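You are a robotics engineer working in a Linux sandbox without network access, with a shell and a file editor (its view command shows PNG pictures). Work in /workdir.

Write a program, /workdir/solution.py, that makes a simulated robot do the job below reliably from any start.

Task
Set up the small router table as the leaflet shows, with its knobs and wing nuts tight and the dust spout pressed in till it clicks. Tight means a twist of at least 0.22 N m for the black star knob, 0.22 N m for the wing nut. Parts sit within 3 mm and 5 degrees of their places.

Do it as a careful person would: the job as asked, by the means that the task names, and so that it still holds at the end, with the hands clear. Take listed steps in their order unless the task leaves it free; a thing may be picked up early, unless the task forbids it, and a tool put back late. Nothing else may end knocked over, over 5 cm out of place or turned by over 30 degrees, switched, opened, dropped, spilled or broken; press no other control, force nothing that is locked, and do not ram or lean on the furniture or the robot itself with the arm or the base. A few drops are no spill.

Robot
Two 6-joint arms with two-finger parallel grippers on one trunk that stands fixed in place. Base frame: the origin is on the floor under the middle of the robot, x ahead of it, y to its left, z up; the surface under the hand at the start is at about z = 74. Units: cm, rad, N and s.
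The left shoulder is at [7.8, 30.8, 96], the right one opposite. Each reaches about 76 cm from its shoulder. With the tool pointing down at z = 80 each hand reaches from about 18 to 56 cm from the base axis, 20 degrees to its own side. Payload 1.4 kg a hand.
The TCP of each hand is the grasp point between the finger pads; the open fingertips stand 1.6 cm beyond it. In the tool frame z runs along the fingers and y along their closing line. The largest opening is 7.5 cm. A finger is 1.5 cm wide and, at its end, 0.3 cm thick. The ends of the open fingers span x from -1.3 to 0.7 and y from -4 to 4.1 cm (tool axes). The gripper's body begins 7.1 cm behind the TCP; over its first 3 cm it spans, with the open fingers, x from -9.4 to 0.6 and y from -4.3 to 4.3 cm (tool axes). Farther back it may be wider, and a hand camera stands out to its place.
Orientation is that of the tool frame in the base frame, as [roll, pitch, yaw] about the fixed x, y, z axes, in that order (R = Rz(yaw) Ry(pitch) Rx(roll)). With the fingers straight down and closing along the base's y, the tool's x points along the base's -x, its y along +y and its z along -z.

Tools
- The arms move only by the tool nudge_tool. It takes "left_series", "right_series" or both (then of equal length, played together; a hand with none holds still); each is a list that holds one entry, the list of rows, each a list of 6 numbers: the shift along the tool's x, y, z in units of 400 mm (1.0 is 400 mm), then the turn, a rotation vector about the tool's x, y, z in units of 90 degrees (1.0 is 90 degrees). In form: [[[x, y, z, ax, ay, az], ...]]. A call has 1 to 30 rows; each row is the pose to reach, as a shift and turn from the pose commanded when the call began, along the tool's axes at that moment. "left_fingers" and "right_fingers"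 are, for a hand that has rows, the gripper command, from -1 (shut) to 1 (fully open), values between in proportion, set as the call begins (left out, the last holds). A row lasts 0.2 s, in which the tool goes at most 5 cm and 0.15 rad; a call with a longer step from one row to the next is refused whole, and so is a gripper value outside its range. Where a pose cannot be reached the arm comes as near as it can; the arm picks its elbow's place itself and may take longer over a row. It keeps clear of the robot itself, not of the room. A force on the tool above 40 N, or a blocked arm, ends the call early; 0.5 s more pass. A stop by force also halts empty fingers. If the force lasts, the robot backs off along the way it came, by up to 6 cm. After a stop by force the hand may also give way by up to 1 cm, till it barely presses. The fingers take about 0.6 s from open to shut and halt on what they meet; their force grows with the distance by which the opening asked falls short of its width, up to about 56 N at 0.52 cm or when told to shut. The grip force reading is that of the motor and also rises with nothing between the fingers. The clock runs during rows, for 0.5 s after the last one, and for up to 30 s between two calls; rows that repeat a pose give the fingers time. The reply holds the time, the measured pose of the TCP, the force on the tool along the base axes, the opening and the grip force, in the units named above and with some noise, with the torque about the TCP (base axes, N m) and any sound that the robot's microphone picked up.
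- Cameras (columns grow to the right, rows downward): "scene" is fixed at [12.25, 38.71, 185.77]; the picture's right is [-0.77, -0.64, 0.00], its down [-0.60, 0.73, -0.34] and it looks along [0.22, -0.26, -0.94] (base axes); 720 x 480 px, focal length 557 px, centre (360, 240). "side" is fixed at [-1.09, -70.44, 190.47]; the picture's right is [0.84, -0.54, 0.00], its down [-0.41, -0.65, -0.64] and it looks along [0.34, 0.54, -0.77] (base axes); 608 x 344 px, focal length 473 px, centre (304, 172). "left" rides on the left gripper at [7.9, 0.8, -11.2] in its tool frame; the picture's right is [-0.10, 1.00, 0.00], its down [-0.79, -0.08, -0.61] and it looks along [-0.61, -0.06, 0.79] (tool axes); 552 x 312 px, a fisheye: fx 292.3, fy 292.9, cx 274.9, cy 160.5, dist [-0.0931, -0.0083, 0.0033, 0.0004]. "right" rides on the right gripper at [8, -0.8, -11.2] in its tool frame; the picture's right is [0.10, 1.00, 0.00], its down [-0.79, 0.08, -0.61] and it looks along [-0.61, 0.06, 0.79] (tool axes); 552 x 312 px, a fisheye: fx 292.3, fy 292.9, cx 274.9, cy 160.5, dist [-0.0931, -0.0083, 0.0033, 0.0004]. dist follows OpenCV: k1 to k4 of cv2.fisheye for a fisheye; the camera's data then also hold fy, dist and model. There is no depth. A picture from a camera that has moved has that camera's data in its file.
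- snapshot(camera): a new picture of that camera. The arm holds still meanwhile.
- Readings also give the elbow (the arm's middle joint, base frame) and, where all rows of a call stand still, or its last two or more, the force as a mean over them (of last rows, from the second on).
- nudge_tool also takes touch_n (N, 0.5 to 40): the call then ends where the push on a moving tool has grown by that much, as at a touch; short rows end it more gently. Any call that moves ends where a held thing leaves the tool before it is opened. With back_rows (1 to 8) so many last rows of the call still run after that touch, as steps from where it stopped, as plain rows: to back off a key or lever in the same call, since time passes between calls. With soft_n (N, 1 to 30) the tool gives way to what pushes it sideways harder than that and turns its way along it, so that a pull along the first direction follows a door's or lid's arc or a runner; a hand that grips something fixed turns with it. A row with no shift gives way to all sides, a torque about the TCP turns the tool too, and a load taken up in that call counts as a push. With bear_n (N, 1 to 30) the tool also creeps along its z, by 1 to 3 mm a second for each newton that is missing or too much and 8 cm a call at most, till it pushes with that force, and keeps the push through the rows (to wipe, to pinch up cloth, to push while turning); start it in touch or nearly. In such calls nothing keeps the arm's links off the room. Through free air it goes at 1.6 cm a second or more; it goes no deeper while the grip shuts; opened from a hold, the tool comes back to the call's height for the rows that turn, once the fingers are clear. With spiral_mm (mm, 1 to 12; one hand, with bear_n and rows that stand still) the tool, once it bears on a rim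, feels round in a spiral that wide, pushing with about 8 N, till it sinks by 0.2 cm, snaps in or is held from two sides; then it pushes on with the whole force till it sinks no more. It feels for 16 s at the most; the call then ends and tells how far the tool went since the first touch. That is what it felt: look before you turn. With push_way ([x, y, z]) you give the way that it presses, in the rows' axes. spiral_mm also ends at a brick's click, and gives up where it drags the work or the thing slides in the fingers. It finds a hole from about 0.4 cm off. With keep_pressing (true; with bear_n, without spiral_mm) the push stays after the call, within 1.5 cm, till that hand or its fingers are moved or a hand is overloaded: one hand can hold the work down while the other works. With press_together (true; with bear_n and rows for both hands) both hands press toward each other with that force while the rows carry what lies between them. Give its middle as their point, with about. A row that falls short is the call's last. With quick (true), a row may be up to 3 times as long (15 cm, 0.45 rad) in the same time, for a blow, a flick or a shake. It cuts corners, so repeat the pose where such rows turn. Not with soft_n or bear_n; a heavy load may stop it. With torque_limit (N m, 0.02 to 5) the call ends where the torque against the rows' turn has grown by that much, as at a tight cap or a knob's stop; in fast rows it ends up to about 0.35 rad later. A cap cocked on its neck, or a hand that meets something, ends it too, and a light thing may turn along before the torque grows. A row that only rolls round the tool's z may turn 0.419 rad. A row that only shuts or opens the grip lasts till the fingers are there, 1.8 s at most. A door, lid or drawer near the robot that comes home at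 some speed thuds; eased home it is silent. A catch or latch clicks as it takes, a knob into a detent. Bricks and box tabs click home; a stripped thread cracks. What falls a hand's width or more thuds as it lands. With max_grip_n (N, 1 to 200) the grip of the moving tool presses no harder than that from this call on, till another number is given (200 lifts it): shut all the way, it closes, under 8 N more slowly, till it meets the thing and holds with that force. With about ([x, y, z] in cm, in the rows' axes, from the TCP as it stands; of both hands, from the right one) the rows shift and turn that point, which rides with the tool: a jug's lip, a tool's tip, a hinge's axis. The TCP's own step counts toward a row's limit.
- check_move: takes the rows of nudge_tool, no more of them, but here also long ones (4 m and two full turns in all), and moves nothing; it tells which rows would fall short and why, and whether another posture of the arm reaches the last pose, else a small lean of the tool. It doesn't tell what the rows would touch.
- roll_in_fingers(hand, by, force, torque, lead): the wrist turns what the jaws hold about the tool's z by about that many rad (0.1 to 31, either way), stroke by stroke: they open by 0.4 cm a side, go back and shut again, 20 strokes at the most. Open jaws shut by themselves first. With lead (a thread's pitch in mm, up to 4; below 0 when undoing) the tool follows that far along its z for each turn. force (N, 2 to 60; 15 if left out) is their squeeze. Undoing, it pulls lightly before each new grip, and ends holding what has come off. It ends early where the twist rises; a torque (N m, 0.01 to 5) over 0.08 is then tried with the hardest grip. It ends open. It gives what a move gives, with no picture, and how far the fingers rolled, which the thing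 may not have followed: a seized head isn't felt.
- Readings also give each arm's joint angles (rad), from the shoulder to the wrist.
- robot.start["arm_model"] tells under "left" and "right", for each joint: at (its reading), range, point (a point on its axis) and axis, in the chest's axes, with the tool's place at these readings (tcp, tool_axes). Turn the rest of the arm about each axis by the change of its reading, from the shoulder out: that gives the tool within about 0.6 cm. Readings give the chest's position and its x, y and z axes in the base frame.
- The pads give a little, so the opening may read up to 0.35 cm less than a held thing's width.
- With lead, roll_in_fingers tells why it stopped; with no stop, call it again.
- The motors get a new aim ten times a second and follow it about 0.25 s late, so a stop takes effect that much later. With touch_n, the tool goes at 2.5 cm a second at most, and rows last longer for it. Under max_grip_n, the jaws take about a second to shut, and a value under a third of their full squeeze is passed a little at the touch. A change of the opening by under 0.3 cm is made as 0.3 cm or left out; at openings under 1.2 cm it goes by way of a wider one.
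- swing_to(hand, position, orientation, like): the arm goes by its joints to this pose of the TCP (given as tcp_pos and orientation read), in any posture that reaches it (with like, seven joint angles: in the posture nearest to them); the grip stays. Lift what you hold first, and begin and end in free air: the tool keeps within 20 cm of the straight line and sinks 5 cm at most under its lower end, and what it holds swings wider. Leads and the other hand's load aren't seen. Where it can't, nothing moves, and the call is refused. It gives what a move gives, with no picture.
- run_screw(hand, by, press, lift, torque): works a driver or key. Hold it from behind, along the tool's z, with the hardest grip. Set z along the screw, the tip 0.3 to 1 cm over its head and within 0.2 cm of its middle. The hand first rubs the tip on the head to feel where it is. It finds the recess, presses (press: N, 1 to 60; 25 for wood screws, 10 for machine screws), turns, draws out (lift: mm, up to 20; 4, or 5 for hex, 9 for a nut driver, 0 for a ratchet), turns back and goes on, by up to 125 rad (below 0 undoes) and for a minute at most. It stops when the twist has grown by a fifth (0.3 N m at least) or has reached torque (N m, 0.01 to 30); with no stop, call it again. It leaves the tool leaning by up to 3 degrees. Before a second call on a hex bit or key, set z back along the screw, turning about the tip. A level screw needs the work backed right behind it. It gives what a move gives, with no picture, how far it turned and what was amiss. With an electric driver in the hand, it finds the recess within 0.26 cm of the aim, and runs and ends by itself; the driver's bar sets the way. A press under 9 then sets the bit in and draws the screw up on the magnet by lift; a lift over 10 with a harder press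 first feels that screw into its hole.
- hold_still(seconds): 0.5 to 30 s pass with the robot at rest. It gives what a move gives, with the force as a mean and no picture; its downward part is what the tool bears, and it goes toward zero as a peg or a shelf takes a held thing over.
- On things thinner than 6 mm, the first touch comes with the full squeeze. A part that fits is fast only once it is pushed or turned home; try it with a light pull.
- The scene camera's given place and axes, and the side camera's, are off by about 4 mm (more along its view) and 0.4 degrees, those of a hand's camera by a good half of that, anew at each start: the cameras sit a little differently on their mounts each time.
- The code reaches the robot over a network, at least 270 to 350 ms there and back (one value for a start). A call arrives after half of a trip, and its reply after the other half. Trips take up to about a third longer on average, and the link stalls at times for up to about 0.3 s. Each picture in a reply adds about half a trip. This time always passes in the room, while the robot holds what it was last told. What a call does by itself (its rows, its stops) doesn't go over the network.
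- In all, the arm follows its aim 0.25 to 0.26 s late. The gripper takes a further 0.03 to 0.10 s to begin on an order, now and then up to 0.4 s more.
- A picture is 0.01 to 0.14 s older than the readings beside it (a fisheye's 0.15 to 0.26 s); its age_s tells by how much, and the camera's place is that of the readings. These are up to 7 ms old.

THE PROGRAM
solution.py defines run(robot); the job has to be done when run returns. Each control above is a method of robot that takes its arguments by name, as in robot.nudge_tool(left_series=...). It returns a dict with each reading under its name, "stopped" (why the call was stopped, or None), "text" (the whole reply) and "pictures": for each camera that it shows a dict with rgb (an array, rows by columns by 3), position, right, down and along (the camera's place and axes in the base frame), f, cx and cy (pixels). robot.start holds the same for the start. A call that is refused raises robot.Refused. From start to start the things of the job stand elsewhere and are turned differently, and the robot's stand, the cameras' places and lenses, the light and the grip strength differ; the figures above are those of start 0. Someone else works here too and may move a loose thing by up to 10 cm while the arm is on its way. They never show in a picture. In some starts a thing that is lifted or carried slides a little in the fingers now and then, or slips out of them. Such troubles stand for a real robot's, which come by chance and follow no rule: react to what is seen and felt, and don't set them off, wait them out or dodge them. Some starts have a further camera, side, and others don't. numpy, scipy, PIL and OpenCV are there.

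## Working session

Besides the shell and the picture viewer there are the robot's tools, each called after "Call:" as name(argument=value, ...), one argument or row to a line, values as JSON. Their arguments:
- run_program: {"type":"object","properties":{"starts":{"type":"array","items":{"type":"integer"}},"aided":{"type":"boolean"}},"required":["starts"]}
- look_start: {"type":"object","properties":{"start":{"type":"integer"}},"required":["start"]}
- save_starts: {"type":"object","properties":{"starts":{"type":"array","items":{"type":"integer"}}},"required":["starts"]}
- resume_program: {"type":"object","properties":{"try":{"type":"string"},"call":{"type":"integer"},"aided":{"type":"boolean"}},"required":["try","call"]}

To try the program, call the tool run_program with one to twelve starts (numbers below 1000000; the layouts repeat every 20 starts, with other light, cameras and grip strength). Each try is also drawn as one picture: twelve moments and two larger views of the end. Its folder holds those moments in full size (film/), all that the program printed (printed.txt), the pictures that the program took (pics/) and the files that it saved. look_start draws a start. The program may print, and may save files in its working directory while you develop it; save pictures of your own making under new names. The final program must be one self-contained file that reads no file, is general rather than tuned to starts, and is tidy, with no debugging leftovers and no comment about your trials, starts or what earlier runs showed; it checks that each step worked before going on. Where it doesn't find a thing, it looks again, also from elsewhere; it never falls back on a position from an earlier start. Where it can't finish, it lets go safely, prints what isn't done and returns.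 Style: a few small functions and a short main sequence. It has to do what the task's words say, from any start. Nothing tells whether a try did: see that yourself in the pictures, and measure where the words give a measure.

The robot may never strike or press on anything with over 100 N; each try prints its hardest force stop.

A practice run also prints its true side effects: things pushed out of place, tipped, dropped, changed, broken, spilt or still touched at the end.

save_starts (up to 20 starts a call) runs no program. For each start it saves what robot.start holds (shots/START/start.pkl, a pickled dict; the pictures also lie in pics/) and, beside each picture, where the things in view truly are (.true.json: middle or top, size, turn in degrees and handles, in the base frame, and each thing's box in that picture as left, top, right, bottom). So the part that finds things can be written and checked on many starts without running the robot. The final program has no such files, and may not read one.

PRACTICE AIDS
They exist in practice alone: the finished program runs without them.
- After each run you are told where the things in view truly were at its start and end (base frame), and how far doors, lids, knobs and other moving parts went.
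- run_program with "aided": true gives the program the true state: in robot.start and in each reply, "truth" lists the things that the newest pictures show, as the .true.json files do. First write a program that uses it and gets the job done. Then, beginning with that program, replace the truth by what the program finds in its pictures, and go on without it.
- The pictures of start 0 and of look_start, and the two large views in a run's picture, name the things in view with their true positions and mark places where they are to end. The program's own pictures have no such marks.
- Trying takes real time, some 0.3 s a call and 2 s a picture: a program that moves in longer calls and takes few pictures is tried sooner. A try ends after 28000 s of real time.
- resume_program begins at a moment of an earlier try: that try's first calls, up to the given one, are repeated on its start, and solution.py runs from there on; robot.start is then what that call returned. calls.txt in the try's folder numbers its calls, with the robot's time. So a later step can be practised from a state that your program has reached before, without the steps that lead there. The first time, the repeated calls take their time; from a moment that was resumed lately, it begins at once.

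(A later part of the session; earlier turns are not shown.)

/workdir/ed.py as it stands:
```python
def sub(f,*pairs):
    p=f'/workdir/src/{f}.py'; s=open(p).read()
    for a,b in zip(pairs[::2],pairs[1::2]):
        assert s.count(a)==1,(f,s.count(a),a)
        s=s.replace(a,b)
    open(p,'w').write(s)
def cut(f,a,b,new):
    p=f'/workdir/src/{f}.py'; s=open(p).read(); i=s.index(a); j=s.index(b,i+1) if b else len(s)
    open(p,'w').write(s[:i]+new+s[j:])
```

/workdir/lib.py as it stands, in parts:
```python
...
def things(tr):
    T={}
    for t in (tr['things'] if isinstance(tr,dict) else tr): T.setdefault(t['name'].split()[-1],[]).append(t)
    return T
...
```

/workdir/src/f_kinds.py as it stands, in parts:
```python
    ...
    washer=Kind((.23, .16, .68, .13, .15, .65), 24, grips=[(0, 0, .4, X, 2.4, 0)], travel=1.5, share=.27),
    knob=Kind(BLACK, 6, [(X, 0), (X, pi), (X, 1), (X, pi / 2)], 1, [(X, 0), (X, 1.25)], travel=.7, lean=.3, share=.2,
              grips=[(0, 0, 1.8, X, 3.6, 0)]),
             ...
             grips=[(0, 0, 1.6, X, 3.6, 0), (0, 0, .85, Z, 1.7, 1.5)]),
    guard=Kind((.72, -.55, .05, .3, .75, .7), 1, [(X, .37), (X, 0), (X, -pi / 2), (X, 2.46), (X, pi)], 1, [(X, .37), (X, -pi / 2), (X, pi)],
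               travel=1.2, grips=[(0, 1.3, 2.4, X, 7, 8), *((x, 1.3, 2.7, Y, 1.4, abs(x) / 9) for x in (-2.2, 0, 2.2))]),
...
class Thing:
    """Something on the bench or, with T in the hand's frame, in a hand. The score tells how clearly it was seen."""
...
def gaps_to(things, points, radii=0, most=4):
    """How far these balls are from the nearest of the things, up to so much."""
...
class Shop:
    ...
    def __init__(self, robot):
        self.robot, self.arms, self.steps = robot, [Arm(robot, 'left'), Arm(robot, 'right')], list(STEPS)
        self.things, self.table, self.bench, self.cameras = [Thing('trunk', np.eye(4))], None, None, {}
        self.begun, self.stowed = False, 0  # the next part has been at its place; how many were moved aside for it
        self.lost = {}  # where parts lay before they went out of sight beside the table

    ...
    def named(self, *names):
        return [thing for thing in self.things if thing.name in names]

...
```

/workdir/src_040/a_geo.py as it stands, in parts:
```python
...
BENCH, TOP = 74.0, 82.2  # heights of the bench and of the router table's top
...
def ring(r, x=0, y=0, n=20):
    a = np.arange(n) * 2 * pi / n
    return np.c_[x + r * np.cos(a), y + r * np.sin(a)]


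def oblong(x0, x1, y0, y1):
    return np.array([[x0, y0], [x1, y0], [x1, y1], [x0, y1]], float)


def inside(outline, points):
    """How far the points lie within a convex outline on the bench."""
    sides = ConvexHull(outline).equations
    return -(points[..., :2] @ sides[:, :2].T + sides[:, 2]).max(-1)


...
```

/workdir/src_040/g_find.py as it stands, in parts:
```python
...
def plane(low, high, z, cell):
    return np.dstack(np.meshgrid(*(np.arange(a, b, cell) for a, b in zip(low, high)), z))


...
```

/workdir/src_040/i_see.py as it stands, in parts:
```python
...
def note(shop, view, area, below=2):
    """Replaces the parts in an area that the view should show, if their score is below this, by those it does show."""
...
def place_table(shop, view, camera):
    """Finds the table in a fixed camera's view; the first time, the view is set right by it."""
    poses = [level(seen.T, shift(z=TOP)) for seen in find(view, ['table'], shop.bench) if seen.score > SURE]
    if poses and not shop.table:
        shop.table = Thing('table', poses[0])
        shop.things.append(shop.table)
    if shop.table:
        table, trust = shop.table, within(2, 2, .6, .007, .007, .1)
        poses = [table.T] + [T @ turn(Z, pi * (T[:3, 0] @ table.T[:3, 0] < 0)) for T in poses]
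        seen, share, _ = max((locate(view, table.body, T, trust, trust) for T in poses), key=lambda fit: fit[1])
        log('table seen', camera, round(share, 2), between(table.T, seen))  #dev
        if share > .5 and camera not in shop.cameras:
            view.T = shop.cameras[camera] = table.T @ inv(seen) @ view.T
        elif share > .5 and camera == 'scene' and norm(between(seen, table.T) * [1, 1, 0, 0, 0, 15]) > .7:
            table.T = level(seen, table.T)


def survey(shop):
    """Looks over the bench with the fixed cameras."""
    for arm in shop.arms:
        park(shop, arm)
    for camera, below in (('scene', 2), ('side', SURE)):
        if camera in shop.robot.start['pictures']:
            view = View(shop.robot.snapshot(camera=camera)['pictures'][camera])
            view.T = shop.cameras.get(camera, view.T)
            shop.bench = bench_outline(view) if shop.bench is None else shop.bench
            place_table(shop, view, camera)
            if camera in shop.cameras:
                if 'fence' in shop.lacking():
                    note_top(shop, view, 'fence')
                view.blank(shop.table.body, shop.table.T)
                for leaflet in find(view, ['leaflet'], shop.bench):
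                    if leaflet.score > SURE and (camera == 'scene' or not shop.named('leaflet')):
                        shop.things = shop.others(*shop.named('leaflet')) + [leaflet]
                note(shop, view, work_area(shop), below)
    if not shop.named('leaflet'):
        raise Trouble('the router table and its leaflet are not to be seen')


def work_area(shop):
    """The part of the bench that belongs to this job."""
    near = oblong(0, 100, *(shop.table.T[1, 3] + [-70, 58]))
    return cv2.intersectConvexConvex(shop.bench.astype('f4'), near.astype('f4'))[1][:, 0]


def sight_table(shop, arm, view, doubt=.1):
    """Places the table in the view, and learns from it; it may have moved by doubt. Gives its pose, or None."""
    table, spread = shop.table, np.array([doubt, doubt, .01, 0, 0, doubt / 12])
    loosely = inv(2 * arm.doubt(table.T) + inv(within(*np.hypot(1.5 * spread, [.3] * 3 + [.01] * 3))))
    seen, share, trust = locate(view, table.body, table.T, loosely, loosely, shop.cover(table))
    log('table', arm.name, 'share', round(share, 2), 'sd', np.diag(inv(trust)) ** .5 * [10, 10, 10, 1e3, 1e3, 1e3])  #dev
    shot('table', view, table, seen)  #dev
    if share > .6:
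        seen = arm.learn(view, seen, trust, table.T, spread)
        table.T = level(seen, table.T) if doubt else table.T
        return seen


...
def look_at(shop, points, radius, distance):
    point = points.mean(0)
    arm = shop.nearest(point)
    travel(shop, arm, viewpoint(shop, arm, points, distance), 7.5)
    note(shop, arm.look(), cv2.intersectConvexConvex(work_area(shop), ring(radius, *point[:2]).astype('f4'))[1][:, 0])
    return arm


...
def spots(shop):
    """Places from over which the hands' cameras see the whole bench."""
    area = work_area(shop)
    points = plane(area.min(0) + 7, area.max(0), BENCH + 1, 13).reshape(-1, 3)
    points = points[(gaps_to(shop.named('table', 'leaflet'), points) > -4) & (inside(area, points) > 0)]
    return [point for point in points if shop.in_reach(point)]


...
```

```bash
cd /workdir && cat src/h_plan.py; cat /tmp/tr.py; cat /tmp/tg2.py; cat dry.py
```

```text
# ---------------------------------------------------------------- planning

LEAD = 1.8  # how much wider than a grip the fingers open
PLUMB = unit(np.array([-4.4, 0, -24]))  # the way from the TCP to the wrist, in the hand's frame
SIGHT = np.geomspace([1, 1e-3, -1], [8, 1e-3, -14], 10)  # the camera's line of sight


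def clearances(arm, q, balls, things, most=4):
    """For each posture, the least gap from the arm and its balls to the things, and that to the bench."""
    _, elbow, wrist, hand = (arm.base() @ T for T in links(q + arm.error[:6]))
    points = np.concatenate([at(hand, balls[:, :3]), at(wrist, [[0, 0, 0]]), at(elbow, [[0, 0, 11], [0, 0, 18]])], -2)
    radii = np.r_[balls[:, 3], 4, 4, 4]
    return gaps_to(things, points, radii, most).min(-1), (points[..., 2] - radii).min(-1) - BENCH


def strain(q):
    """How awkward postures are: near the joints' ends or near full stretch."""
    room, bend = np.minimum(q - LOW, HIGH - q), q[..., 2]
    return np.where((room.min(-1) < .025) | (bend < .6), np.inf, (60 * (.12 - room).clip(0) ** 2).sum(-1) + 20 * (1 - bend).clip(0) ** 2)


def grasps(part):
    """The hand's poses in the part's frame, with their widths and costs."""
    found = []
    for *middle, way, width, cost in part.kind.grips:
        pitches = np.arange(-35, 35)[:70 // len(part.kind.spins) + 1 if way is Z else None] * .09
        for flip in (0, pi)[:1 + (len(part.kind.spins) == 1 or way is Z)]:
            G = shift(*middle) @ turn(np.cross(Y, way), pi / 2) @ turn(Z, flip) @ DOWN @ turn(Y, pitches) @ shift(.1, 0, -.9)
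            balls = gripper_balls(width + .6)
            gaps = Thing(part.name, np.eye(4)).gaps(at(G, balls[:, :3]), balls[:, 3])
            found += [(g, width, cost) for g in G[gaps.min(1) > 0]]
    return [np.array(column) for column in zip(*found)]


def hands_at(part, T, G):
    """The hand's poses for grasps G of the part at T, raised till the fingertips clear what it rests on."""
    hands = T @ G
    return shift(z=(part.body.floor(T) + .05 - at(hands, TIPS)[..., 2].min(-1)).clip(0)) @ hands


def grasp_costs(arm, part, poses, things, choice, rise=0):
    """The costs of taking the part and those of putting it down, each by pose, by spin of the part and by grasp.
    With rise, the part must come down so far."""
    G, widths, poor = choice
    poses = poses[:, None] @ part.kind.spins
    up = np.einsum('psi,gij->psgj', poses[..., 2, :3], G[:, :3, :3])
    costs, lean = np.full(up.shape[:3], np.inf), np.arccos((up @ PLUMB).clip(-1, 1))
    p, s, g = np.nonzero((lean < (part.kind.lean if rise else 1.1)) & (abs(up[..., 1]) < .55))
    hands = hands_at(part, poses[p, s], G[g])
    q = arm.solve(hands)
    cost = strain(q) + poor[g] + lean[p, s, g] ** 2 * (12 if rise else 1) + 3 * up[p, s, g, 1] ** 2
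    cost += strain(arm.solve(shift(z=rise) @ hands @ shift(z=-4))) + strain(arm.solve(shift(z=rise + 2) @ hands @ shift(z=-1)))
    cost += bool(rise) * (.3 * (q[:, 5] + .2).clip(0) * (part.name in THREADS) + 8 * (1.3 - q[:, 2]).clip(0) ** 2) + arm.dislike(q)
    cost += 3 * (gaps_to(things, at(hands, SIGHT), 0, .3).min(1) < .3)
    for width in set(widths):
        chosen = np.isfinite(cost) & (widths[g] == width)
        if chosen.any():
            balls = gripper_balls(min(width + LEAD * .7, 7.5))
            gap, bench = clearances(arm, q[chosen], np.vstack([balls, balls[32:] - [0, 0, 4, 0]]), things, 1)
            cost[chosen] += np.where((gap < 0) | (bench < -.2), np.inf, 2 * (1 - gap).clip(0) ** 2 + 5 * (-bench).clip(0))
    costs[p, s, g] = cost
    return np.array([costs + 15 * (.55 - up @ unit(SIGHT[-1])).clip(0) ** 2, costs])  # a flat view tells little


def stages(shop, part, things):
    """Free poses where the part may be put down: in reach of the left arm, of both arms, and of the right one."""
    lying = np.vstack([part.kind.lying(down, pi / 8) for down in part.kind.downs])
    spots = plane(shop.bench.min(0), shop.bench.max(0), BENCH + 1, 2.5).reshape(-1, 3)
    spots = spots[(gaps_to(things, spots) > 2.5) & (inside(shop.bench, spots) > 3.5) & (spots[:, 0] < 62)]
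    poses = part.body.resting(shift(*np.moveaxis(spots[:, None] - part.body.middle(lying), -1, 0)) @ lying)
    points = at(poses, part.body.edges[::len(part.body.edges) // 30, :3])
    room = np.minimum(gaps_to(things, points), inside(shop.bench, points) - 1).min(2)
    left, right = ((abs(arm.distance(spots) - 40) - 6).clip(0) for arm in shop.arms)
    chosen = [shop.table.T @ shift(x) @ turn(Z, [0, pi] * (part.name == 'fence')) for x in (-4, 4)]  # between the studs
    for far in (left, np.maximum(left, right)) * 6 + (right,) * 2:
        best = (room.max(1) - .04 * far ** 2 - 99 * (room.max(1) < 1.5)).argmax()
        chosen.append(poses[best][room[best] > 1.5])
        room[norm(spots - spots[best], axis=1) < 4] = 0
    return np.vstack(chosen)


def first_leg(shop, part, goal, keep_off=(), ignored=()):
    """The cheapest way to the goal, by the bench if need be; without a goal, to any free spot. Gives the first arm,
    its grasp, the width, where the part goes and whether that is the goal; or None."""
    things, choice = shop.others(part, *ignored), grasps(part)
    poses = np.array([part.T, *stages(shop, part, things + list(keep_off))])
    costs = np.array([grasp_costs(arm, part, poses, things, choice) for arm in shop.arms])
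    left = np.zeros(len(poses))
    if goal is not None:
        final = grasp_costs(shop.arms[0], part, goal[None], things, choice, part.kind.travel)
        costs, poses = np.concatenate([costs, [final, final + np.inf]], 2), np.vstack([poses, [goal]])
        left = np.r_[left + np.inf, 0]
    takes, puts = costs.min(3).swapaxes(0, 1)
    for _ in range(4):
        onward = puts + left[:, None] + 1.5
        left = np.minimum(left, (takes + onward[:, 1:].min(1, initial=np.inf, keepdims=True)).min((0, 2)))
    total = takes[:, :1] + onward[:, 1:]
    if np.isinf(total.min(initial=np.inf)):
        log('plan', part.name, 'NONE', part.middle(), 'take', takes[:, 0].min(1), 'goal', puts[0, -1].min(), len(poses))  #dev
        return None
    a, stage, g = np.unravel_index(total.argmin(), total.shape)
    take, put = part.kind.spins[costs[a, [0, 1], [0, stage + 1], :, g].argmin(1)]
    log('plan', part.name, part.middle()[:2], len(poses), 'cost', total.min().round(1), shop.arms[a].name, 'first', takes[a, 0, g].round(1), 'to', 'goal' if goal is not None and stage == len(poses) - 2 else poses[stage + 1][:2, 3], puts[a, stage + 1, g].round(1), 'lean', *(np.degrees(np.arccos(max(-1, min(1, -(T @ choice[0][g])[2, 2])))).round() for T in (part.T @ take, poses[stage + 1] @ put)))  #dev
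    return shop.arms[a], take @ choice[0][g], choice[1][g], poses[stage + 1] @ put @ inv(take), goal is not None and stage == len(poses) - 2


def curve(knots, t):
    return np.c_[(1 - t) ** 3, 3 * t * (1 - t) ** 2, 3 * t * t * (1 - t), t ** 3] @ knots


def route(shop, arm, end):
    """Joint angles along a short way to the end that keeps the hand, and what it holds, clear of the things."""
    start, rng, balls = arm.angles(), np.random.default_rng(0), gripper_balls(arm.width)
    if arm.held:
        outline = at(arm.held.T, arm.held.body.edges[::9, :3])
        balls = np.vstack([balls, np.c_[outline, np.full(len(outline), .1)]])
    knots = np.tile([start, start, end, end], (70, 1, 1))
    knots[:, 1:3] += np.array([[1], [-1]]) * (end - start) * rng.uniform(0, .4, (70, 2, 1)) ** 1.5
    knots[1:, 1:3, 1:4] += rng.uniform(0, 1, (69, 2, 1)) * (rng.normal([.1, 1.2, 1.1], .25, (69, 2, 3)) - knots[1:, 1:3, 1:4])
    for spread in (.15, .1, .1, .05, .05):
        knots[:, 1:3] = knots[:, 1:3].clip(LOW + .05, HIGH - .05)
        paths = curve(knots, np.r_[0, eased(11)])
        gaps = np.minimum(*clearances(arm, paths, balls, shop.things))
        lengths = norm(np.diff(paths, axis=1) * [45, 45, 35, 25, 25, 25], axis=2).sum(1)
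        costs = lengths + 10 * ((3.5 - gaps).clip(0) ** 2).sum(1) + 300 * (.8 - gaps).clip(0).sum(1)
        if arm.held:
            costs += 5 * (3 - inside(shop.bench, (arm.foot @ links(paths)[3])[..., :3, 3])).clip(0).sum(1)
        best = costs.argmin()
        chosen, gaps, length = knots[best].copy(), gaps[best], lengths[best]
        if gaps[3:-3].min() > 2.5 and not arm.held:
            break
        knots[:] = chosen
        knots[1:, 1:3] += rng.normal(0, spread, (69, 2, 6))
    log('route', arm.name, (arm.foot @ links(end)[3])[:3, 3], 'len', length.round(), 'gap', gaps[[0, -1]], gaps[1:-1].min().round(1))  #dev
    if gaps.min() < min(0, gaps[0]) - .2 or np.minimum(end - LOW, HIGH - end).min() < -.03:
        raise Trouble(f'there is no free way for the {arm.name} arm')
    return curve(chosen, eased(length / 4.5))


def park(shop, arm):
    q = np.array([np.sign(arm.foot[1, 3]) * 1.4, .1, 1.55, 1.4, 0, 0])
    if abs(arm.angles() - q).max() > .2:
        arm.follow(route(shop, arm, q))


def travel(shop, arm, T, opening=None):
    """Takes the hand to T, with the other arm out of the way."""
    park(shop, shop.arms[arm is shop.arms[0]])
    arm.width = min(opening or arm.width, 7.5)
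    arm.follow(route(shop, arm, arm.solve(T)), opening=opening)


def viewpoint(shop, arm, points, distance, posture=None):
    """A pose of the hand from which its camera sees the points from about so far: steeply, or with this roll and lean."""
    rolls, leans, sides, far, down = combinations(np.arange(-4, 5) * .42, np.arange(-1, 6) * .19, (-.4, 0, .4), np.arange(7) * 3 + distance, (.33, .5))
    middle = points.mean(0)
    hands = shift(*middle) @ turn(Z, arm.bearing(middle) + sides) @ turn(Y, -leans) @ DOWN @ turn(Z, rolls)
    hands = hands @ shift(far * np.sin(down) - 8, 0, 11.2 - far * np.cos(down))
    q, eyes = arm.solve(hands), (hands @ arm.mount)[:, :3, 3]
    cost = strain(q) + arm.dislike(q) + far / 12 + sides ** 2 + 4 * (1 - arm.field.shows(at(inv(hands), points)).mean(1))
    cost += (rolls - posture[0]) ** 2 + 3 * (leans - posture[1]) ** 2 if posture else .1 * rolls ** 2 - 5 * unit(eyes - middle)[:, 2]
    cost += (3 - np.minimum(*clearances(arm, q, gripper_balls(7.5), shop.things))).clip(0) ** 2 * 3
    for thing in shop.named('table', 'leaflet', 'fence'):
        if thing.gaps(middle) > .3:
            cost += 5 * thing.body.hides(at(inv(thing.T), middle), at(inv(thing.T), eyes), -.5)
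    return hands[cost.argmin()]
exec(open('lib.py').read())
import time
def log(*a): L.append(a)
D,files=load_run('040_start112')
names=sys.argv[1:] or ['knob','guard','spout','nut','block']
for name in names:
  k=[n for n,_ in STEPS].index(name)
  call=[int(l[1:].split()[0]) for l in open('runs/040_start112/log.txt') if l.strip().endswith(f'STATE {k}')][0]
  shop=shop_at(D,call)
  for a in shop.arms: a.held=None
  shop.things=shop.others(*shop.loose())
  for rest in KINDS[name].rests:
    out=[]
    for xy,yaw in (((38,-3),0),((38,-3),1.3),((45,-20),2.5),((40,55),4)):
        part=Thing(name,np.eye(4)); part.T=part.body.resting(shift(*xy)@turn(Z,yaw)@rest); L=[]; ev=[]; t0=time.time()
        for n in range(6):
            leg=first_leg(shop,part,shop.table.T@shop.steps[0][1])
            if leg is None: ev.append('NONE'); break
            ev.append(f'{leg[0].name[0]}w{leg[2]}:{L[-1][-2]:.0f}/{L[-1][-1]:.0f}'); part.T=part.body.resting(min((level(leg[3],r) for r in part.kind.rests),key=lambda T:norm(between(T,leg[3])[3:])))
            if leg[4]: break
        out.append(' '.join(ev))
    print(name,np.degrees(between(np.eye(4),rest)[3:]).round(),' | '.join(out),f'{time.time()-t0:.0f}s',flush=True)
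exec(open('lib.py').read())
D,files=load_run('040_start112')
shop=shop_at(D,900); shop.things=shop.others(*shop.loose())
for name,rests in (('guard',[.37,-pi/2,2.46,pi]),('knob',[pi,1.25,1,pi/2])):
  part=Thing(name,np.eye(4)); G,W,P=grasps(part); w=W.max(); sel=W==w; ch=G[sel],W[sel],P[sel]
  ang=np.degrees(np.arctan2(G[sel][:,1,2],-G[sel][:,2,2])).round(); print(name,len(G),sel.sum(),sorted(set(ang)))
  for r in rests:
    poses=np.array([part.body.resting(shift(40,-5)@turn(Z,y)@turn(X,r)) for y in np.arange(16)*pi/8])
    c=np.array([grasp_costs(a,part,poses,shop.things,ch)[1] for a in shop.arms]).min((0,1,2))
    print(' ',round(np.degrees(r)),sorted(set(ang[np.isfinite(c)])))
exec(open('lib.py').read())
sys.tracebacklimit=6
import types,time,traceback,os
VERB=os.environ.get('V')
def log(*a):
    if VERB and (a[0] in('plan','drag','haul') or VERB=='2'): print('  ',*a)
    if a[0]=='plan': EV.append(a[1][:4]+('!' if isinstance(a[2],str) else a[6][0]+f'{a[5]:.0f}'))
    if a[0]=='drag': EV.append('DRAG')
    if a[0]=='haul': EV.append(f'HAUL{a[2][:2].round()}y{a[8]:.0f}e{a[10]:.0f}{a[11] or ""}')
rd=off=tru=shot=freeze=lambda *a:None
def follow(s,path,push=0,opening=None):
    if np.isinf(strain(np.array(path))).any(): EV.append('LIMIT')
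    s.q=s.aim=np.array(path[-1]); s.width=opening or s.width; s.reply={'left_moment':[0,0,1],'heard':'snap'}; return np.zeros(6)
Arm.follow=follow; Arm.look=lambda s:None; Arm.settle=lambda s:None
def grip(s,o): s.width=o or W[0]
Arm.grip=grip; W=[0]
_pick=pick
def pick(shop,arm,part,G,width): W[0]=width; _pick(shop,arm,part,G,width)
sight_part=sight_held=lambda *a:None
sight_table=lambda shop,*a:shop.table.T
def examine(shop,part):
    p=part.middle(); arm=shop.nearest(p); travel(shop,arm,viewpoint(shop,arm,p+1.2*(at(part.T,part.body.edges[::7,:3])-p),16+norm(np.ptp(part.body.edges[:,:3],axis=0))/3),7.5); e=arm.camera()[:3,3]-p; VIEWS.append(f'{np.degrees(np.arccos(unit(e)[2])):.0f}/{norm(e):.0f}'); return part
thread_takes=lambda *a:True
check=lambda *a:None; snap_in=lambda *a:None
CACHE=pickle.load(open('dry.pkl','rb')) if os.path.exists('dry.pkl') else {}
for st in map(int,sys.argv[1:]):
    S=pickle.load(open(f'shots/{st}/start.pkl','rb')); tr=all_truth(st); EV=[]; VIEWS=[]; t0=time.time()
    shop=Shop(types.SimpleNamespace(start=S))
    if st not in CACHE:
        v=View(S['pictures']['scene']); b=bench_outline(v); L=find(v,['leaflet'],b)[0]; v.blank(L.body,L.T); R=find(v,['rack'],b)
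        CACHE[st]=b,L.T,R[0].T if R else None; pickle.dump(CACHE,open('dry.pkl','wb'))
    shop.bench,L,R=CACHE[st]
    shop.things+=[Thing(k,true_pose(k,t)) for k,ts in tr.items() for t in ts if k in HEIGHT or k=='table']+[Thing('leaflet',L)]+([Thing('rack',R)] if R is not None else [])
    shop.table=shop.named('table')[0]
    shop.things.append(Thing('stores',shift(0,5+max(at(t.T,t.body.edges[:,:3])[:,1].max() for t in shop.loose()),BENCH)))
    if os.environ.get('CACHE'): continue
    try:
        while shop.steps: shop.stowed=0; fit(shop); shop.steps.pop(0)
    except Trouble as e: EV.append(f'TROUBLE {e}'); exec(open('map.py').read()); draw_map(shop,f'view/map{st}.png'); pickle.dump([(t.name,t.T) for t in shop.things],open(f'/tmp/th{st}.pkl','wb'))
    print(st,*EV,*(VIEWS if VERB else []),f'{time.time()-t0:.0f}s',flush=True)
```

```bash
cd /workdir && cat > /tmp/e.py <<'EOF'
from ed import *
sub('f_kinds', "[(X, 0), (X, 1.25)], travel=.7", "[(X, 0), (X, 1.25), (X, pi / 2)], travel=.7",
    "[(X, .37), (X, -pi / 2), (X, pi)],", "[(X, .37), (X, 0), (X, -pi / 2), (X, pi)],",
    "self.things, self.table, self.bench, self.cameras = [Thing('trunk', np.eye(4))], None, None, {}",
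    "self.things, self.table, self.cameras = [Thing('trunk', np.eye(4))], None, {}\n        self.bench = self.area = None  # the outlines of the bench, and of the part of it that belongs to this job")
sub('i_see', """        shop.things.append(shop.table)
""", """        shop.things.append(shop.table)
        shop.area = overlap(shop.bench, oblong(0, 100, *poses[0][1, 3] + [-70, 58]))
""", "note(shop, view, work_area(shop), below)", "note(shop, view, shop.area, below)",
"cv2.intersectConvexConvex(work_area(shop), ring(radius, *point[:2]).astype('f4'))[1][:, 0]", "overlap(shop.area, ring(radius, *point[:2]))",
"""    area = work_area(shop)
    points = plane(area.min(0) + 7, area.max(0), BENCH + 1, 13).reshape(-1, 3)
    points = points[(gaps_to(shop.named('table', 'leaflet'), points) > -4) & (inside(area, points) > 0)]""",
"""    points = plane(shop.area.min(0) + 7, shop.area.max(0), BENCH + 1, 13).reshape(-1, 3)
    points = points[(gaps_to(shop.named('table', 'leaflet'), points) > -4) & (inside(shop.area, points) > 0)]""")
cut('i_see', "def work_area(shop):", "def sight_table(", "")
EOF
PYTHONPATH=. python3 /tmp/e.py; cat src/a_geo.py; cat ed.py; cat lib.py; grep -n "work_area" -r src *.py
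```

```text
"""Sets up the small router table. Units are cm, rad and N; a pose is a 4 x 4 matrix."""
from collections import Counter
from contextlib import suppress
from functools import cached_property

import cv2
import numpy as np
from numpy import pi
from numpy.linalg import inv, norm
from scipy.linalg import block_diag
from scipy.ndimage import binary_fill_holes
from scipy.optimize import least_squares
from scipy.spatial import ConvexHull
from scipy.spatial.transform import Rotation

BENCH, TOP = 74.0, 82.2  # heights of the bench and of the router table's top
X, Y, Z = np.eye(3)


# ---------------------------------------------------------------- poses

def shift(x=0, y=0, z=0):
    T = np.tile(np.eye(4), np.broadcast(x, y, z).shape + (1, 1))
    T[..., 0, 3], T[..., 1, 3], T[..., 2, 3] = x, y, z
    return T


def turn(axis, angle=1.0):
    v = np.asarray(angle, float)[..., None] * axis
    T = np.tile(np.eye(4), v.shape[:-1] + (1, 1))
    T[..., :3, :3] = Rotation.from_rotvec(v.reshape(-1, 3)).as_matrix().reshape(v.shape + (3,))
    return T


def pose(position, rotation):
    T = shift(*position)
    T[:3, :3] = rotation.as_matrix()
    return T


def at(T, points):
    return np.asarray(points, float) @ T[..., :3, :3].swapaxes(-1, -2) + (T[..., None, :3, 3] if T.ndim > 2 else T[:3, 3])


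def moved(T, step):
    """T shifted by step[:3] and turned about its own origin by step[3:]."""
    return shift(*(T[:3, 3] + step[:3])) @ turn(step[3:]) @ shift(*-T[:3, 3]) @ T


def between(A, B):
    return np.r_[B[:3, 3] - A[:3, 3], Rotation.from_matrix(B[:3, :3] @ A[:3, :3].T).as_rotvec()]


def level(T, like):
    """T with the height and the slant of another pose."""
    R = T[:3, :3] @ like[:3, :3].T
    U = turn(Z, np.arctan2(R[1, 0] - R[0, 1], R[0, 0] + R[1, 1])) @ like
    U[:2, 3] = T[:2, 3]
    return U


def slid(T, ray, rise):
    """T moved along a line of sight, so that it rises by so much."""
    return shift(*ray * rise / ray[2]) @ T


def combinations(*ranges):
    return [grid.ravel() for grid in np.meshgrid(*ranges)]


def unit(v):
    return v / (norm(v, axis=-1, keepdims=True) + 1e-12)


def ring(r, x=0, y=0, n=20):
    a = np.arange(n) * 2 * pi / n
    return np.c_[x + r * np.cos(a), y + r * np.sin(a)]


def oblong(x0, x1, y0, y1):
    return np.array([[x0, y0], [x1, y0], [x1, y1], [x0, y1]], float)


def inside(outline, points):
    """How far the points lie within a convex outline on the bench."""
    sides = ConvexHull(outline).equations
    return -(points[..., :2] @ sides[:, :2].T + sides[:, 2]).max(-1)


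DOWN = turn(Y, pi)
def sub(f,*pairs):
    p=f'/workdir/src/{f}.py'; s=open(p).read()
    for a,b in zip(pairs[::2],pairs[1::2]):
        assert s.count(a)==1,(f,s.count(a),a)
        s=s.replace(a,b)
    open(p,'w').write(s)
def cut(f,a,b,new):
    p=f'/workdir/src/{f}.py'; s=open(p).read(); i=s.index(a); j=s.index(b,i+1) if b else len(s)
    open(p,'w').write(s[:i]+new+s[j:])
import pickle,json,glob,sys
for _f in sorted(glob.glob('/workdir/src/*.py')): exec(compile(open(_f).read(),_f,'exec'))
from plot import panel,grid
np.set_printoptions(precision=2,suppress=True,linewidth=170)
def things(tr):
    T={}
    for t in (tr['things'] if isinstance(tr,dict) else tr): T.setdefault(t['name'].split()[-1],[]).append(t)
    return T
def overlay(v,items,s=2,crop=None,gamma=1):
    im=cv2.resize((255*(v.rgb[:,:,::-1]/255)**gamma).astype('u1'),None,fx=s,fy=s,interpolation=cv2.INTER_CUBIC)
    m=cv2.resize(v.free.astype("u1"),None,fx=s,fy=s,interpolation=cv2.INTER_NEAREST)
    if crop is None: cv2.drawContours(im,cv2.findContours(m,cv2.RETR_LIST,cv2.CHAIN_APPROX_NONE)[0],-1,(0,200,255),1)
    for i,(b,T) in enumerate(items):
        E=v.edges(b,T,[x for k,x in enumerate(items) if k!=i])
        for u in v.pixel(at(T,E[:,:3])): cv2.circle(im,(int((u[0]+.5)*s*8),int((u[1]+.5)*s*8)),5,[(255,0,255),(255,255,0),(255,0,0),(0,0,255)][i%4],-1,cv2.LINE_AA,3)
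    if crop is not None:
        c,r=crop; u=v.pixel(np.array(c,float)); im=cv2.getRectSubPix(im,(int(2*r*s),int(2*r*s)),(float(u[0]*s),float(u[1]*s)))
    return im
HEIGHT=dict(fence=4.8,riser=1.2,featherboard=1.2,washer=.8,knob=2.6,block=3.6,spout=5.2,guard=3.6,nut=2.2)
def true_pose(kind,t):
    if kind=='table': return shift(*t['centre'][:2],TOP)@turn(Z,np.radians(t['yaw']))
    return shift(*t['centre'])@turn(Z,np.radians(t['yaw']))@turn(X if kind in('guard','nut') else Y,np.radians(t['tilt']))@shift(z=-HEIGHT[kind]/2)
def log(*a): print(*a)
def record(a): pass
def all_truth(st):
    T={}
    for f in glob.glob(f'/workdir/shots/{st}/pics/*.true.json'):
        for t in json.load(open(f))['things']: T[(t['name'],tuple(t['centre']))]=t
    return things(list(T.values()))
def load_run(run):
    """calibrated views of a dev run: {call: view}"""
    D=pickle.load(open(f'runs/{run}/log.pkl','rb'))
    snaps=[int(l.split()[0]) for l in open(f'runs/{run}/calls.txt') if 'snapshot' in l]
    files=sorted((f for f in glob.glob(f'runs/{run}/pics/*.png') if not f.split('/')[-1].startswith('000')),key=lambda f:int(f.split('/')[-1].split('_')[0]))
    return D,dict(zip(snaps[-len(files):],files))
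def picture(f):
    return dict(json.load(open(f[:-4]+'.json')),rgb=cv2.imread(f)[:,:,::-1])
def hand_view(D,files,call):
    f=files[call]; h=f.split('_')[-1][:-4]; v=View(picture(f))
    S=pickle.loads(D['states'][max([k for k in D['states'] if k<=call] or [min(D['states'])])])
    a=Arm.__new__(Arm); a.__dict__.update(S['arms'][h=='right'])
    r=[r for r in D['rec'] if r['h']==h and r['call']<call][-1]; a.q,a.aim,a.width=r['q'],r['aim'],r['w']
    v.T,v.free[-70:,150:-130]=a.camera(),False; v.blank(gripper(a.width),a.hand(),3)
    for s in D['shots']:
        if s['call']==call and s.get('cam') is not None: v.T=s['cam']
    v.arm=a
    return v
class _R: Refused=Exception
def shop_at(D,call):
    """the shop as frozen last before this call, with the arms as recorded at the call"""
    exec(open('dev_head.py').read().split('def thaw')[1].split('def run')[0].join(['def thaw','']),globals())
    shop,_=thaw(_R(),D['states'][max([k for k in D['states'] if k<=call] or [min(D['states'])])])
    for a in shop.arms:
        r=[r for r in D['rec'] if r['h']==a.name and r['call']<=call]
        if r: a.q,a.aim,a.width=r[-1]['q'],r[-1]['aim'],r[-1]['w']
    for s in D['shots']:
        if s['call']<=call and s['name']=='table' and s['T'] is not None: shop.table.T=level(s['T'],shop.table.T)
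    return shop
solution.py:1080:                note(shop, view, work_area(shop), below)
solution.py:1085:def work_area(shop):
solution.py:1121:    note(shop, arm.look(), cv2.intersectConvexConvex(work_area(shop), ring(radius, *point[:2]).astype('f4'))[1][:, 0])
solution.py:1153:    area = work_area(shop)
```

```bash
cd /workdir && cat src/c_cam.py src/g_find.py
```

```text
# ---------------------------------------------------------------- pictures

class View:
    """A picture, its lens and the camera's pose T (right, down, along)."""

    def __init__(self, picture):
        axes = np.array([picture['right'], picture['down'], picture['along']]).T
        self.T = pose(picture['position'], Rotation.from_matrix(axes))
        self.f = np.array([picture['f'], picture.get('fy', picture['f'])])
        self.c, self.k = np.array([picture['cx'], picture['cy']]), list(picture.get('dist', []))
        self.rgb = cv2.GaussianBlur(picture['rgb'].astype('f4'), (0, 0), .7)
        v, u = np.indices(self.rgb.shape[:2])
        self.free = (np.hypot(u - self.c[0], v - self.c[1]) < .92 * self.f[0]) | (not self.k)

    def bend(self, a):
        return a * np.polyval([*self.k[::-1], 1], a * a)

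    def pixel(self, points):
        v = (points - self.T[:3, 3]) @ self.T[:3, :3]
        r = norm(v[..., :2], axis=-1, keepdims=True) + 1e-9
        a = np.arctan2(r, v[..., 2:]).clip(0, 1.5)
        return v[..., :2] / r * (self.bend(a) if self.k else np.tan(a)) * self.f + self.c

    def shows(self, points):
        return sample(self.free.astype('u1'), self.pixel(points), cv2.INTER_NEAREST) > 0

    def blank(self, body, T, margin=1):
        """Leaves a body's picture out of the view."""
        mask = np.zeros(self.free.shape, 'u1')
        for corners in body.corners:
            outline = at(T, np.linspace(corners[:, None], corners, 5).reshape(-1, 3))
            outline = outline[(outline - self.T[:3, 3]) @ self.T[:3, 2] > 1]
            if len(outline):
                cv2.fillConvexPoly(mask, cv2.convexHull(self.pixel(outline).astype('i4')), 1)
        self.free = self.free & (cv2.dilate(mask, np.ones((2 * margin + 1,) * 2)) == 0)

    @cached_property
    def distances(self):
        """For each of eight directions, how far each pixel is from an edge across that direction."""
        roots = cv2.GaussianBlur(np.sqrt(self.rgb + 8), (0, 0), .7) * 100
        right, down = (cv2.Sobel(roots, -1, *way).astype('i2') for way in ((1, 0), (0, 1)))
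        edges, strongest = cv2.Canny(right, down, 50, 90, L2gradient=True) > 0, np.hypot(right, down).argmax(2)[..., None]
        angle = np.arctan2(*(np.take_along_axis(slope, strongest, 2)[..., 0] for slope in (down, right)))
        edges = edges & self.free & (abs(np.sin(angle - np.arange(8)[:, None, None] * pi / 8)) < .35)
        return np.array([cv2.distanceTransform(1 - layer.astype('u1'), cv2.DIST_L2, 3) for layer in edges])

    def edges(self, body, T, others):
        """The body's edges that can be seen here, past the other (body, pose) pairs."""
        eye, E = at(inv(T), self.T[:3, 3]), body.edges
        sight = unit(eye - E[:, :3])
        low, high = np.sort([(E[:, 6:9] * sight).sum(1), (E[:, 9:12] * sight).sum(1)], 0)
        E = E[np.where(E[:, 12], (low < 0) & (high > 0), (high > .12) & ((low < 0) | (low > .12)))]
        E = E[self.shows(at(T, E[:, :3])) & ~body.hides(eye, E[:, :3], .04 + body.bevel)]
        for other, U in others:
            E = E[~other.hides(at(inv(U), self.T[:3, 3]), at(inv(U) @ T, E[:, :3]), -.12)]
        return E

    def across(self, E, T):
        """The edges' places, their pixels and the directions across them in the picture."""
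        points = at(T, E[:, :3])
        uv = self.pixel(points)
        along = self.pixel(points + .01 * E[:, 3:6] @ T[:3, :3].T) - uv
        return points, uv, unit(along[:, ::-1] * [1, -1])


def sample(image, uv, how=cv2.INTER_LINEAR):
    flat = uv.reshape(-1, 2).astype('f4')
    padded = np.resize(flat, (len(flat) // 999 + 1, 999, 2))
    out = cv2.remap(image, padded, None, how).reshape(-1, *image.shape[2:])
    return out[:len(flat)].reshape(uv.shape[:-1] + image.shape[2:])


def edge_offsets(view, uv, across, reach):
    """How many pixels across each predicted edge the nearest real one lies, and how clear that is."""
    t = np.arange(-round(5 * reach) - 3, round(5 * reach) + 4) / 2
    line = sample(view.rgb, uv[:, None] + t[:, None] * across[:, None])
    slope = norm(line[:, 2:] - line[:, :-2], axis=2)
    a, b, c, t = slope[:, :-2], slope[:, 1:-1], slope[:, 2:], t[2:-2]
    peak = np.arange(len(uv)), (np.sqrt(b) * (b >= a) * (b > c) * np.exp(-.5 * (t / reach) ** 2)).argmax(1)
    a, b, c = a[peak], b[peak], c[peak]
    fraction = ((a - c) / np.minimum(a - 2 * b + c, -1e-6)).clip(-1, 1) / 4
    faint = np.minimum(5 + .08 * line.mean((1, 2)), 12)
    return t[peak[1]] + fraction, (b / faint - .35).clip(0, 1) * (b >= a) * (b > c)


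def pins_agree(view, T):
    """Less than 1 if the view shows the stop block's pins on another side than this pose has them, or lacks them there."""
    box, sides = Body(1).solid(SHAPES['block'].corners[0]), shift(z=2.4) @ turn(Y, np.arange(4) * pi / 2)
    points = at(sides, [(0, y + beside, -z) for y in (-1.4, 1.4) for z in (1.7, 2, 2.3) for beside in (-.65, 0, .65)]).reshape(-1, 3)
    seen = (view.shows(at(T, points)) & ~box.hides(at(inv(T), view.T[:3, 3]), points, 0)).reshape(4, 2, 3, 3).all(3)
    colours = np.log(sample(view.rgb, view.pixel(at(T, points))) + 25).reshape(4, 2, 3, 3, 3)
    contrast = (norm(np.diff(colours, axis=3), axis=4).min(3) * seen).max(2).prod(1) ** .5
    signs = np.interp(contrast, [.08, .2, .4, .9], [-.6, 0, 0, 1]) * (seen.sum(2).min(1) > (contrast < .2))
    return .3 ** (signs.max() - signs[0])


def refine(view, body, T, trust, others=(), prior=None, reaches=(4, 3, 2, 1.5, 1, 1)):
    """Fits the body's edges to the picture; they may seem swollen by a blur. Gives the pose, the share of edges met
    and the fit's information."""
    prior, known = T if prior is None else prior, block_diag(trust, 1 / .03 ** 2)
    for reach in reaches:
        E = view.edges(body, T, others)
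        if len(E) < 8:
            return T, 0, trust
        points, uv, across = view.across(E, T)
        offset, clear = edge_offsets(view, uv, across, reach)
        A = np.stack([((view.pixel(points + .01 * e) - uv) * across).sum(1) / .01 for e in (X, Y, Z)], 1)
        outward = (points - body.middle(T)) / body.size() * 2
        A, step = np.c_[A, np.cross(points - T[:3, 3], A), (A * outward).sum(1)], np.zeros(7)
        for _ in range(4):
            weighted = A.T * clear / (1 + (2 * (offset - A @ step) / reach) ** 2) ** 2 * min(1, 60 / len(E))
            step = np.linalg.solve(weighted @ A + known, weighted @ offset - known @ np.r_[between(prior, T), 0])
        T = moved(T, step[:6])
    share = (clear * (abs(offset - A @ step) < .8)).mean() * (pins_agree(view, T) if body is SHAPES['block'] and view.k else 1)
    return T, share, inv(inv(weighted @ A + known)[:6, :6])


def within(*spread):
    """The information of a pose that is known to within these shifts and turns."""
    return np.diag(1 / np.square(spread))


def guesses(view, body, T, trust, others):
    """Poses near T at which the body's edges lie close to edges in the picture, each the best of a random search."""
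    rng, E = np.random.default_rng(0), view.edges(body, T, others)
    E, spread = E[::len(E) // 150 + 1], np.linalg.cholesky(inv(trust))
    points, uv, across = view.across(E, T)
    ways = np.round(np.arctan2(*across.T[::-1]) * 8 / pi).astype(int) % 8
    while True:
        best = np.zeros((1, 6))
        for scale, kept in zip((1, .5, .3, .18, .1, .06), (30, 20, 10, 5, 3, 1)):
            draws = np.vstack([best, rng.choice(best, 600) + scale * rng.normal(size=(600, 6))])
            steps = draws @ spread.T
            pixels = view.pixel(at(shift(*(T[:3, 3] + steps[:, :3]).T) @ turn(steps[:, 3:]), points - T[:3, 3]))
            reach = 1 + scale * np.median(norm(pixels - uv, axis=2)) / norm(draws, axis=1).mean()
            u, v = np.moveaxis(pixels.round().clip(0, np.array(view.free.shape[::-1]) - 1).astype(int), 2, 0)
            scores = (1 / (1 + (view.distances[ways, v, u] / reach) ** 2)).mean(1) - .003 * (draws ** 2).sum(1)
            best = draws[scores.argsort()[-kept:]]
        yield moved(T, spread @ best[0])


def locate(view, body, T, trust, loosely, others=(), prior=None):
    """Fits the body's edges from T on; where few are met, it is sought farther off, with looser trust."""
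    fits, search = [refine(view, body, T, trust, others, prior)], guesses(view, body, T, loosely, others)
    while len(fits) < 5 and 0 < fits[0][1] and fits[-1][1] < .8:
        fits.append(refine(view, body, next(search), loosely, others, T, (3, 2, 1.5, 1, 1)))
    return max(fits, key=lambda fit: fit[1] + .1 * (fit is fits[0]))


# ---------------------------------------------------------------- finding things

LYING, ASTRAY = within(.5, .5, .15, .02, .02, .07), within(.6, .6, .4, .1, .1, .12)  # how well a part's pose is known


def tints(view):
    """Each pixel's colour against the bench's, and where the bench shows."""
    logs = np.log(view.rgb + 8) @ np.array([[1, 0, 0], [-1, -1, 1], [0, 1, 0]], 'f4')
    green = view.free & (logs[..., 0] < -.08) & (logs[..., 1] < -.05)
    logs -= np.median(logs[green], 0) if green.any() else 0
    logs[logs[..., 2] < -1.35] = BLACK[:3]
    return logs, green


def plane(low, high, z, cell):
    return np.dstack(np.meshgrid(*(np.arange(a, b, cell) for a, b in zip(low, high)), z))


def bench_outline(view):
    points = plane((10, -70), (90, 110), BENCH, .5)
    green = sample(tints(view)[1].astype('u1'), view.pixel(points), cv2.INTER_NEAREST)
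    return cv2.convexHull(points[cv2.morphologyEx(green, cv2.MORPH_OPEN, np.ones((9, 9))) > 0][:, :2].astype('f4'))[:, 0]


def silhouette(eye, body, T, cell):
    """The body as seen from eye, on the plane through its middle, and a rim round it."""
    middle, mask = body.middle(T), np.zeros((52, 52), 'u1')
    for patch in body.patches:
        rays = at(T, patch) - eye
        points = eye + rays * (middle[2] - eye[2]) / rays[:, 2:] - middle
        cv2.fillConvexPoly(mask, cv2.convexHull(((points[:, :2] / cell + 26) * 8).clip(-9e3, 9e3).astype('i4')), 1, cv2.LINE_8, 3)
    return mask.ravel(), (cv2.dilate(mask, np.ones((7, 7))) - mask).ravel()


def rough_fits(view, body, crops, ray, poses, cell):
    """The best of these poses for the blot at the end of a ray, and the best the other way round: scores, shares and
    poses. The crops hold how like the body's colour and how well seen the plane is, for 25 by 25 shifts."""
    eye, middles = view.T[:3, 3], body.middle(poses)
    poses = shift(*(eye + ray * (middles[:, 2:] - eye[2]) / ray[2] - middles).T) @ poses
    masks = np.array([silhouette(eye, body, T, cell) for T in poses], 'f4').T
    (fill, seen), (spill, around) = (crops @ (masks[:, k] / (masks[:, k].sum(0) + 1)) for k in (0, 1))
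    scores = fill / np.maximum(seen, .75) * (1 - spill / np.maximum(around, .75) - .5 * (.75 - around).clip(0))
    poses, scores = shift(*(np.array(np.divmod(scores.argmax(0), 25)[::-1]) - 12) * cell) @ poses, scores.max(0)
    best, reaches = np.argsort(-scores)[:4 if view.k else 2], np.geomspace(max(3, 1.3 * cell * view.f[0] / norm(ray)), 1, 5)
    for half in {0, len(poses) // 2}:
        fits = [(scores[k], *refine(view, body, poses[k], LYING, reaches=reaches)[1::-1]) for k in (best + half) % len(poses) if scores[k] > .25]
        yield from sorted(fits, key=merit)[-1:]


def merit(fit):
    return fit[0] * (.3 + .7 * fit[1])


def candidates(view, name, area, ground, hints):
    """Things of this kind that the view may show in an area: found by colour and outline, fitted by their edges."""
    body, kind, found = SHAPES[name], KINDS[name], []
    like = view.free / (1 + (((tints(view)[0] - kind.colour[:3]) / kind.colour[3:]) ** 2).sum(-1) ** 3)
    if ground == TOP and name == 'washer':  # white on white shows only by its edges
        like = view.free * (view.distances.min(0) < 2)
    hints = [hint.T[None] for hint in hints if hint.name == name]
    rests, cell = hints + [body.resting(kind.lying(rest, pi / 18), ground) for rest in kind.rests], body.size() / 36
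    points = plane(area.min(0) - 39 * cell - 2, area.max(0) + 39 * cell + 2, body.middle(rests[len(hints)][0])[2], cell)
    layers = [sample(layer.astype('f4'), pixels) for pixels in [view.pixel(points)] for layer in (like, view.free)]
    soft = cv2.GaussianBlur(layers[0] * (inside(area, points) > -1.5), (0, 0), 7)
    for row, column in np.argwhere((soft == cv2.dilate(soft, np.ones((15, 15)))) & (soft > .1)):
        window = [layer[row - 38:row + 38, column - 38:column + 38] for layer in layers]
        window[0] = np.maximum(window[0], binary_fill_holes(window[0] > .5) * window[1])
        crops = np.lib.stride_tricks.sliding_window_view(window, (52, 52), (1, 2)).reshape(2, 25 * 25, -1)
        fits = [(score * (1 if rest < len(hints) + kind.usual else .8), share, T) for rest, poses in enumerate(rests)
                for score, share, T in rough_fits(view, body, crops, points[row, column] - view.T[:3, 3], poses, cell)]
        for n, (score, _, T) in enumerate(sorted(fits, key=merit)[:-5:-1] if view.k or ground == TOP else ()):  # it may lean on something
            if not n or score > .45 and max(fits, key=merit)[1] < .75:
                fits.append((score, *locate(view, body, T, LYING, ASTRAY / (4 if ground == TOP else 1))[1::-1]))
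        found += [Thing(name, fit[2], merit(fit)) for fit in sorted(fits, key=merit)[-1:]]
        if fits: found[-1].dev = max(fits, key=merit)[:2]  #dev
    return found


def covers(view, thing, other):
    eye = view.T[:3, 3]
    return thing.body.hides(at(inv(thing.T), eye), at(inv(thing.T), [eye + 2 * (other.middle() - eye)]), 0)[0]


def find(view, names, area, ground=BENCH, hints=()):
    """The things of these names (one name for each) that the view shows. Hints are things as they lay before."""
    found, names = [], list(names)
    for thing in sorted((c for name in set(names) for c in candidates(view, name, area, ground, hints)), key=lambda c: -c.score):
        rivals = [other for other in found if other.name != 'rack' or thing.score < .4]
        if thing.score > .25 and thing.name in names and not any(covers(view, thing, o) or covers(view, o, thing) for o in rivals):
            names.remove(thing.name)
            found.append(thing)
    return found
```

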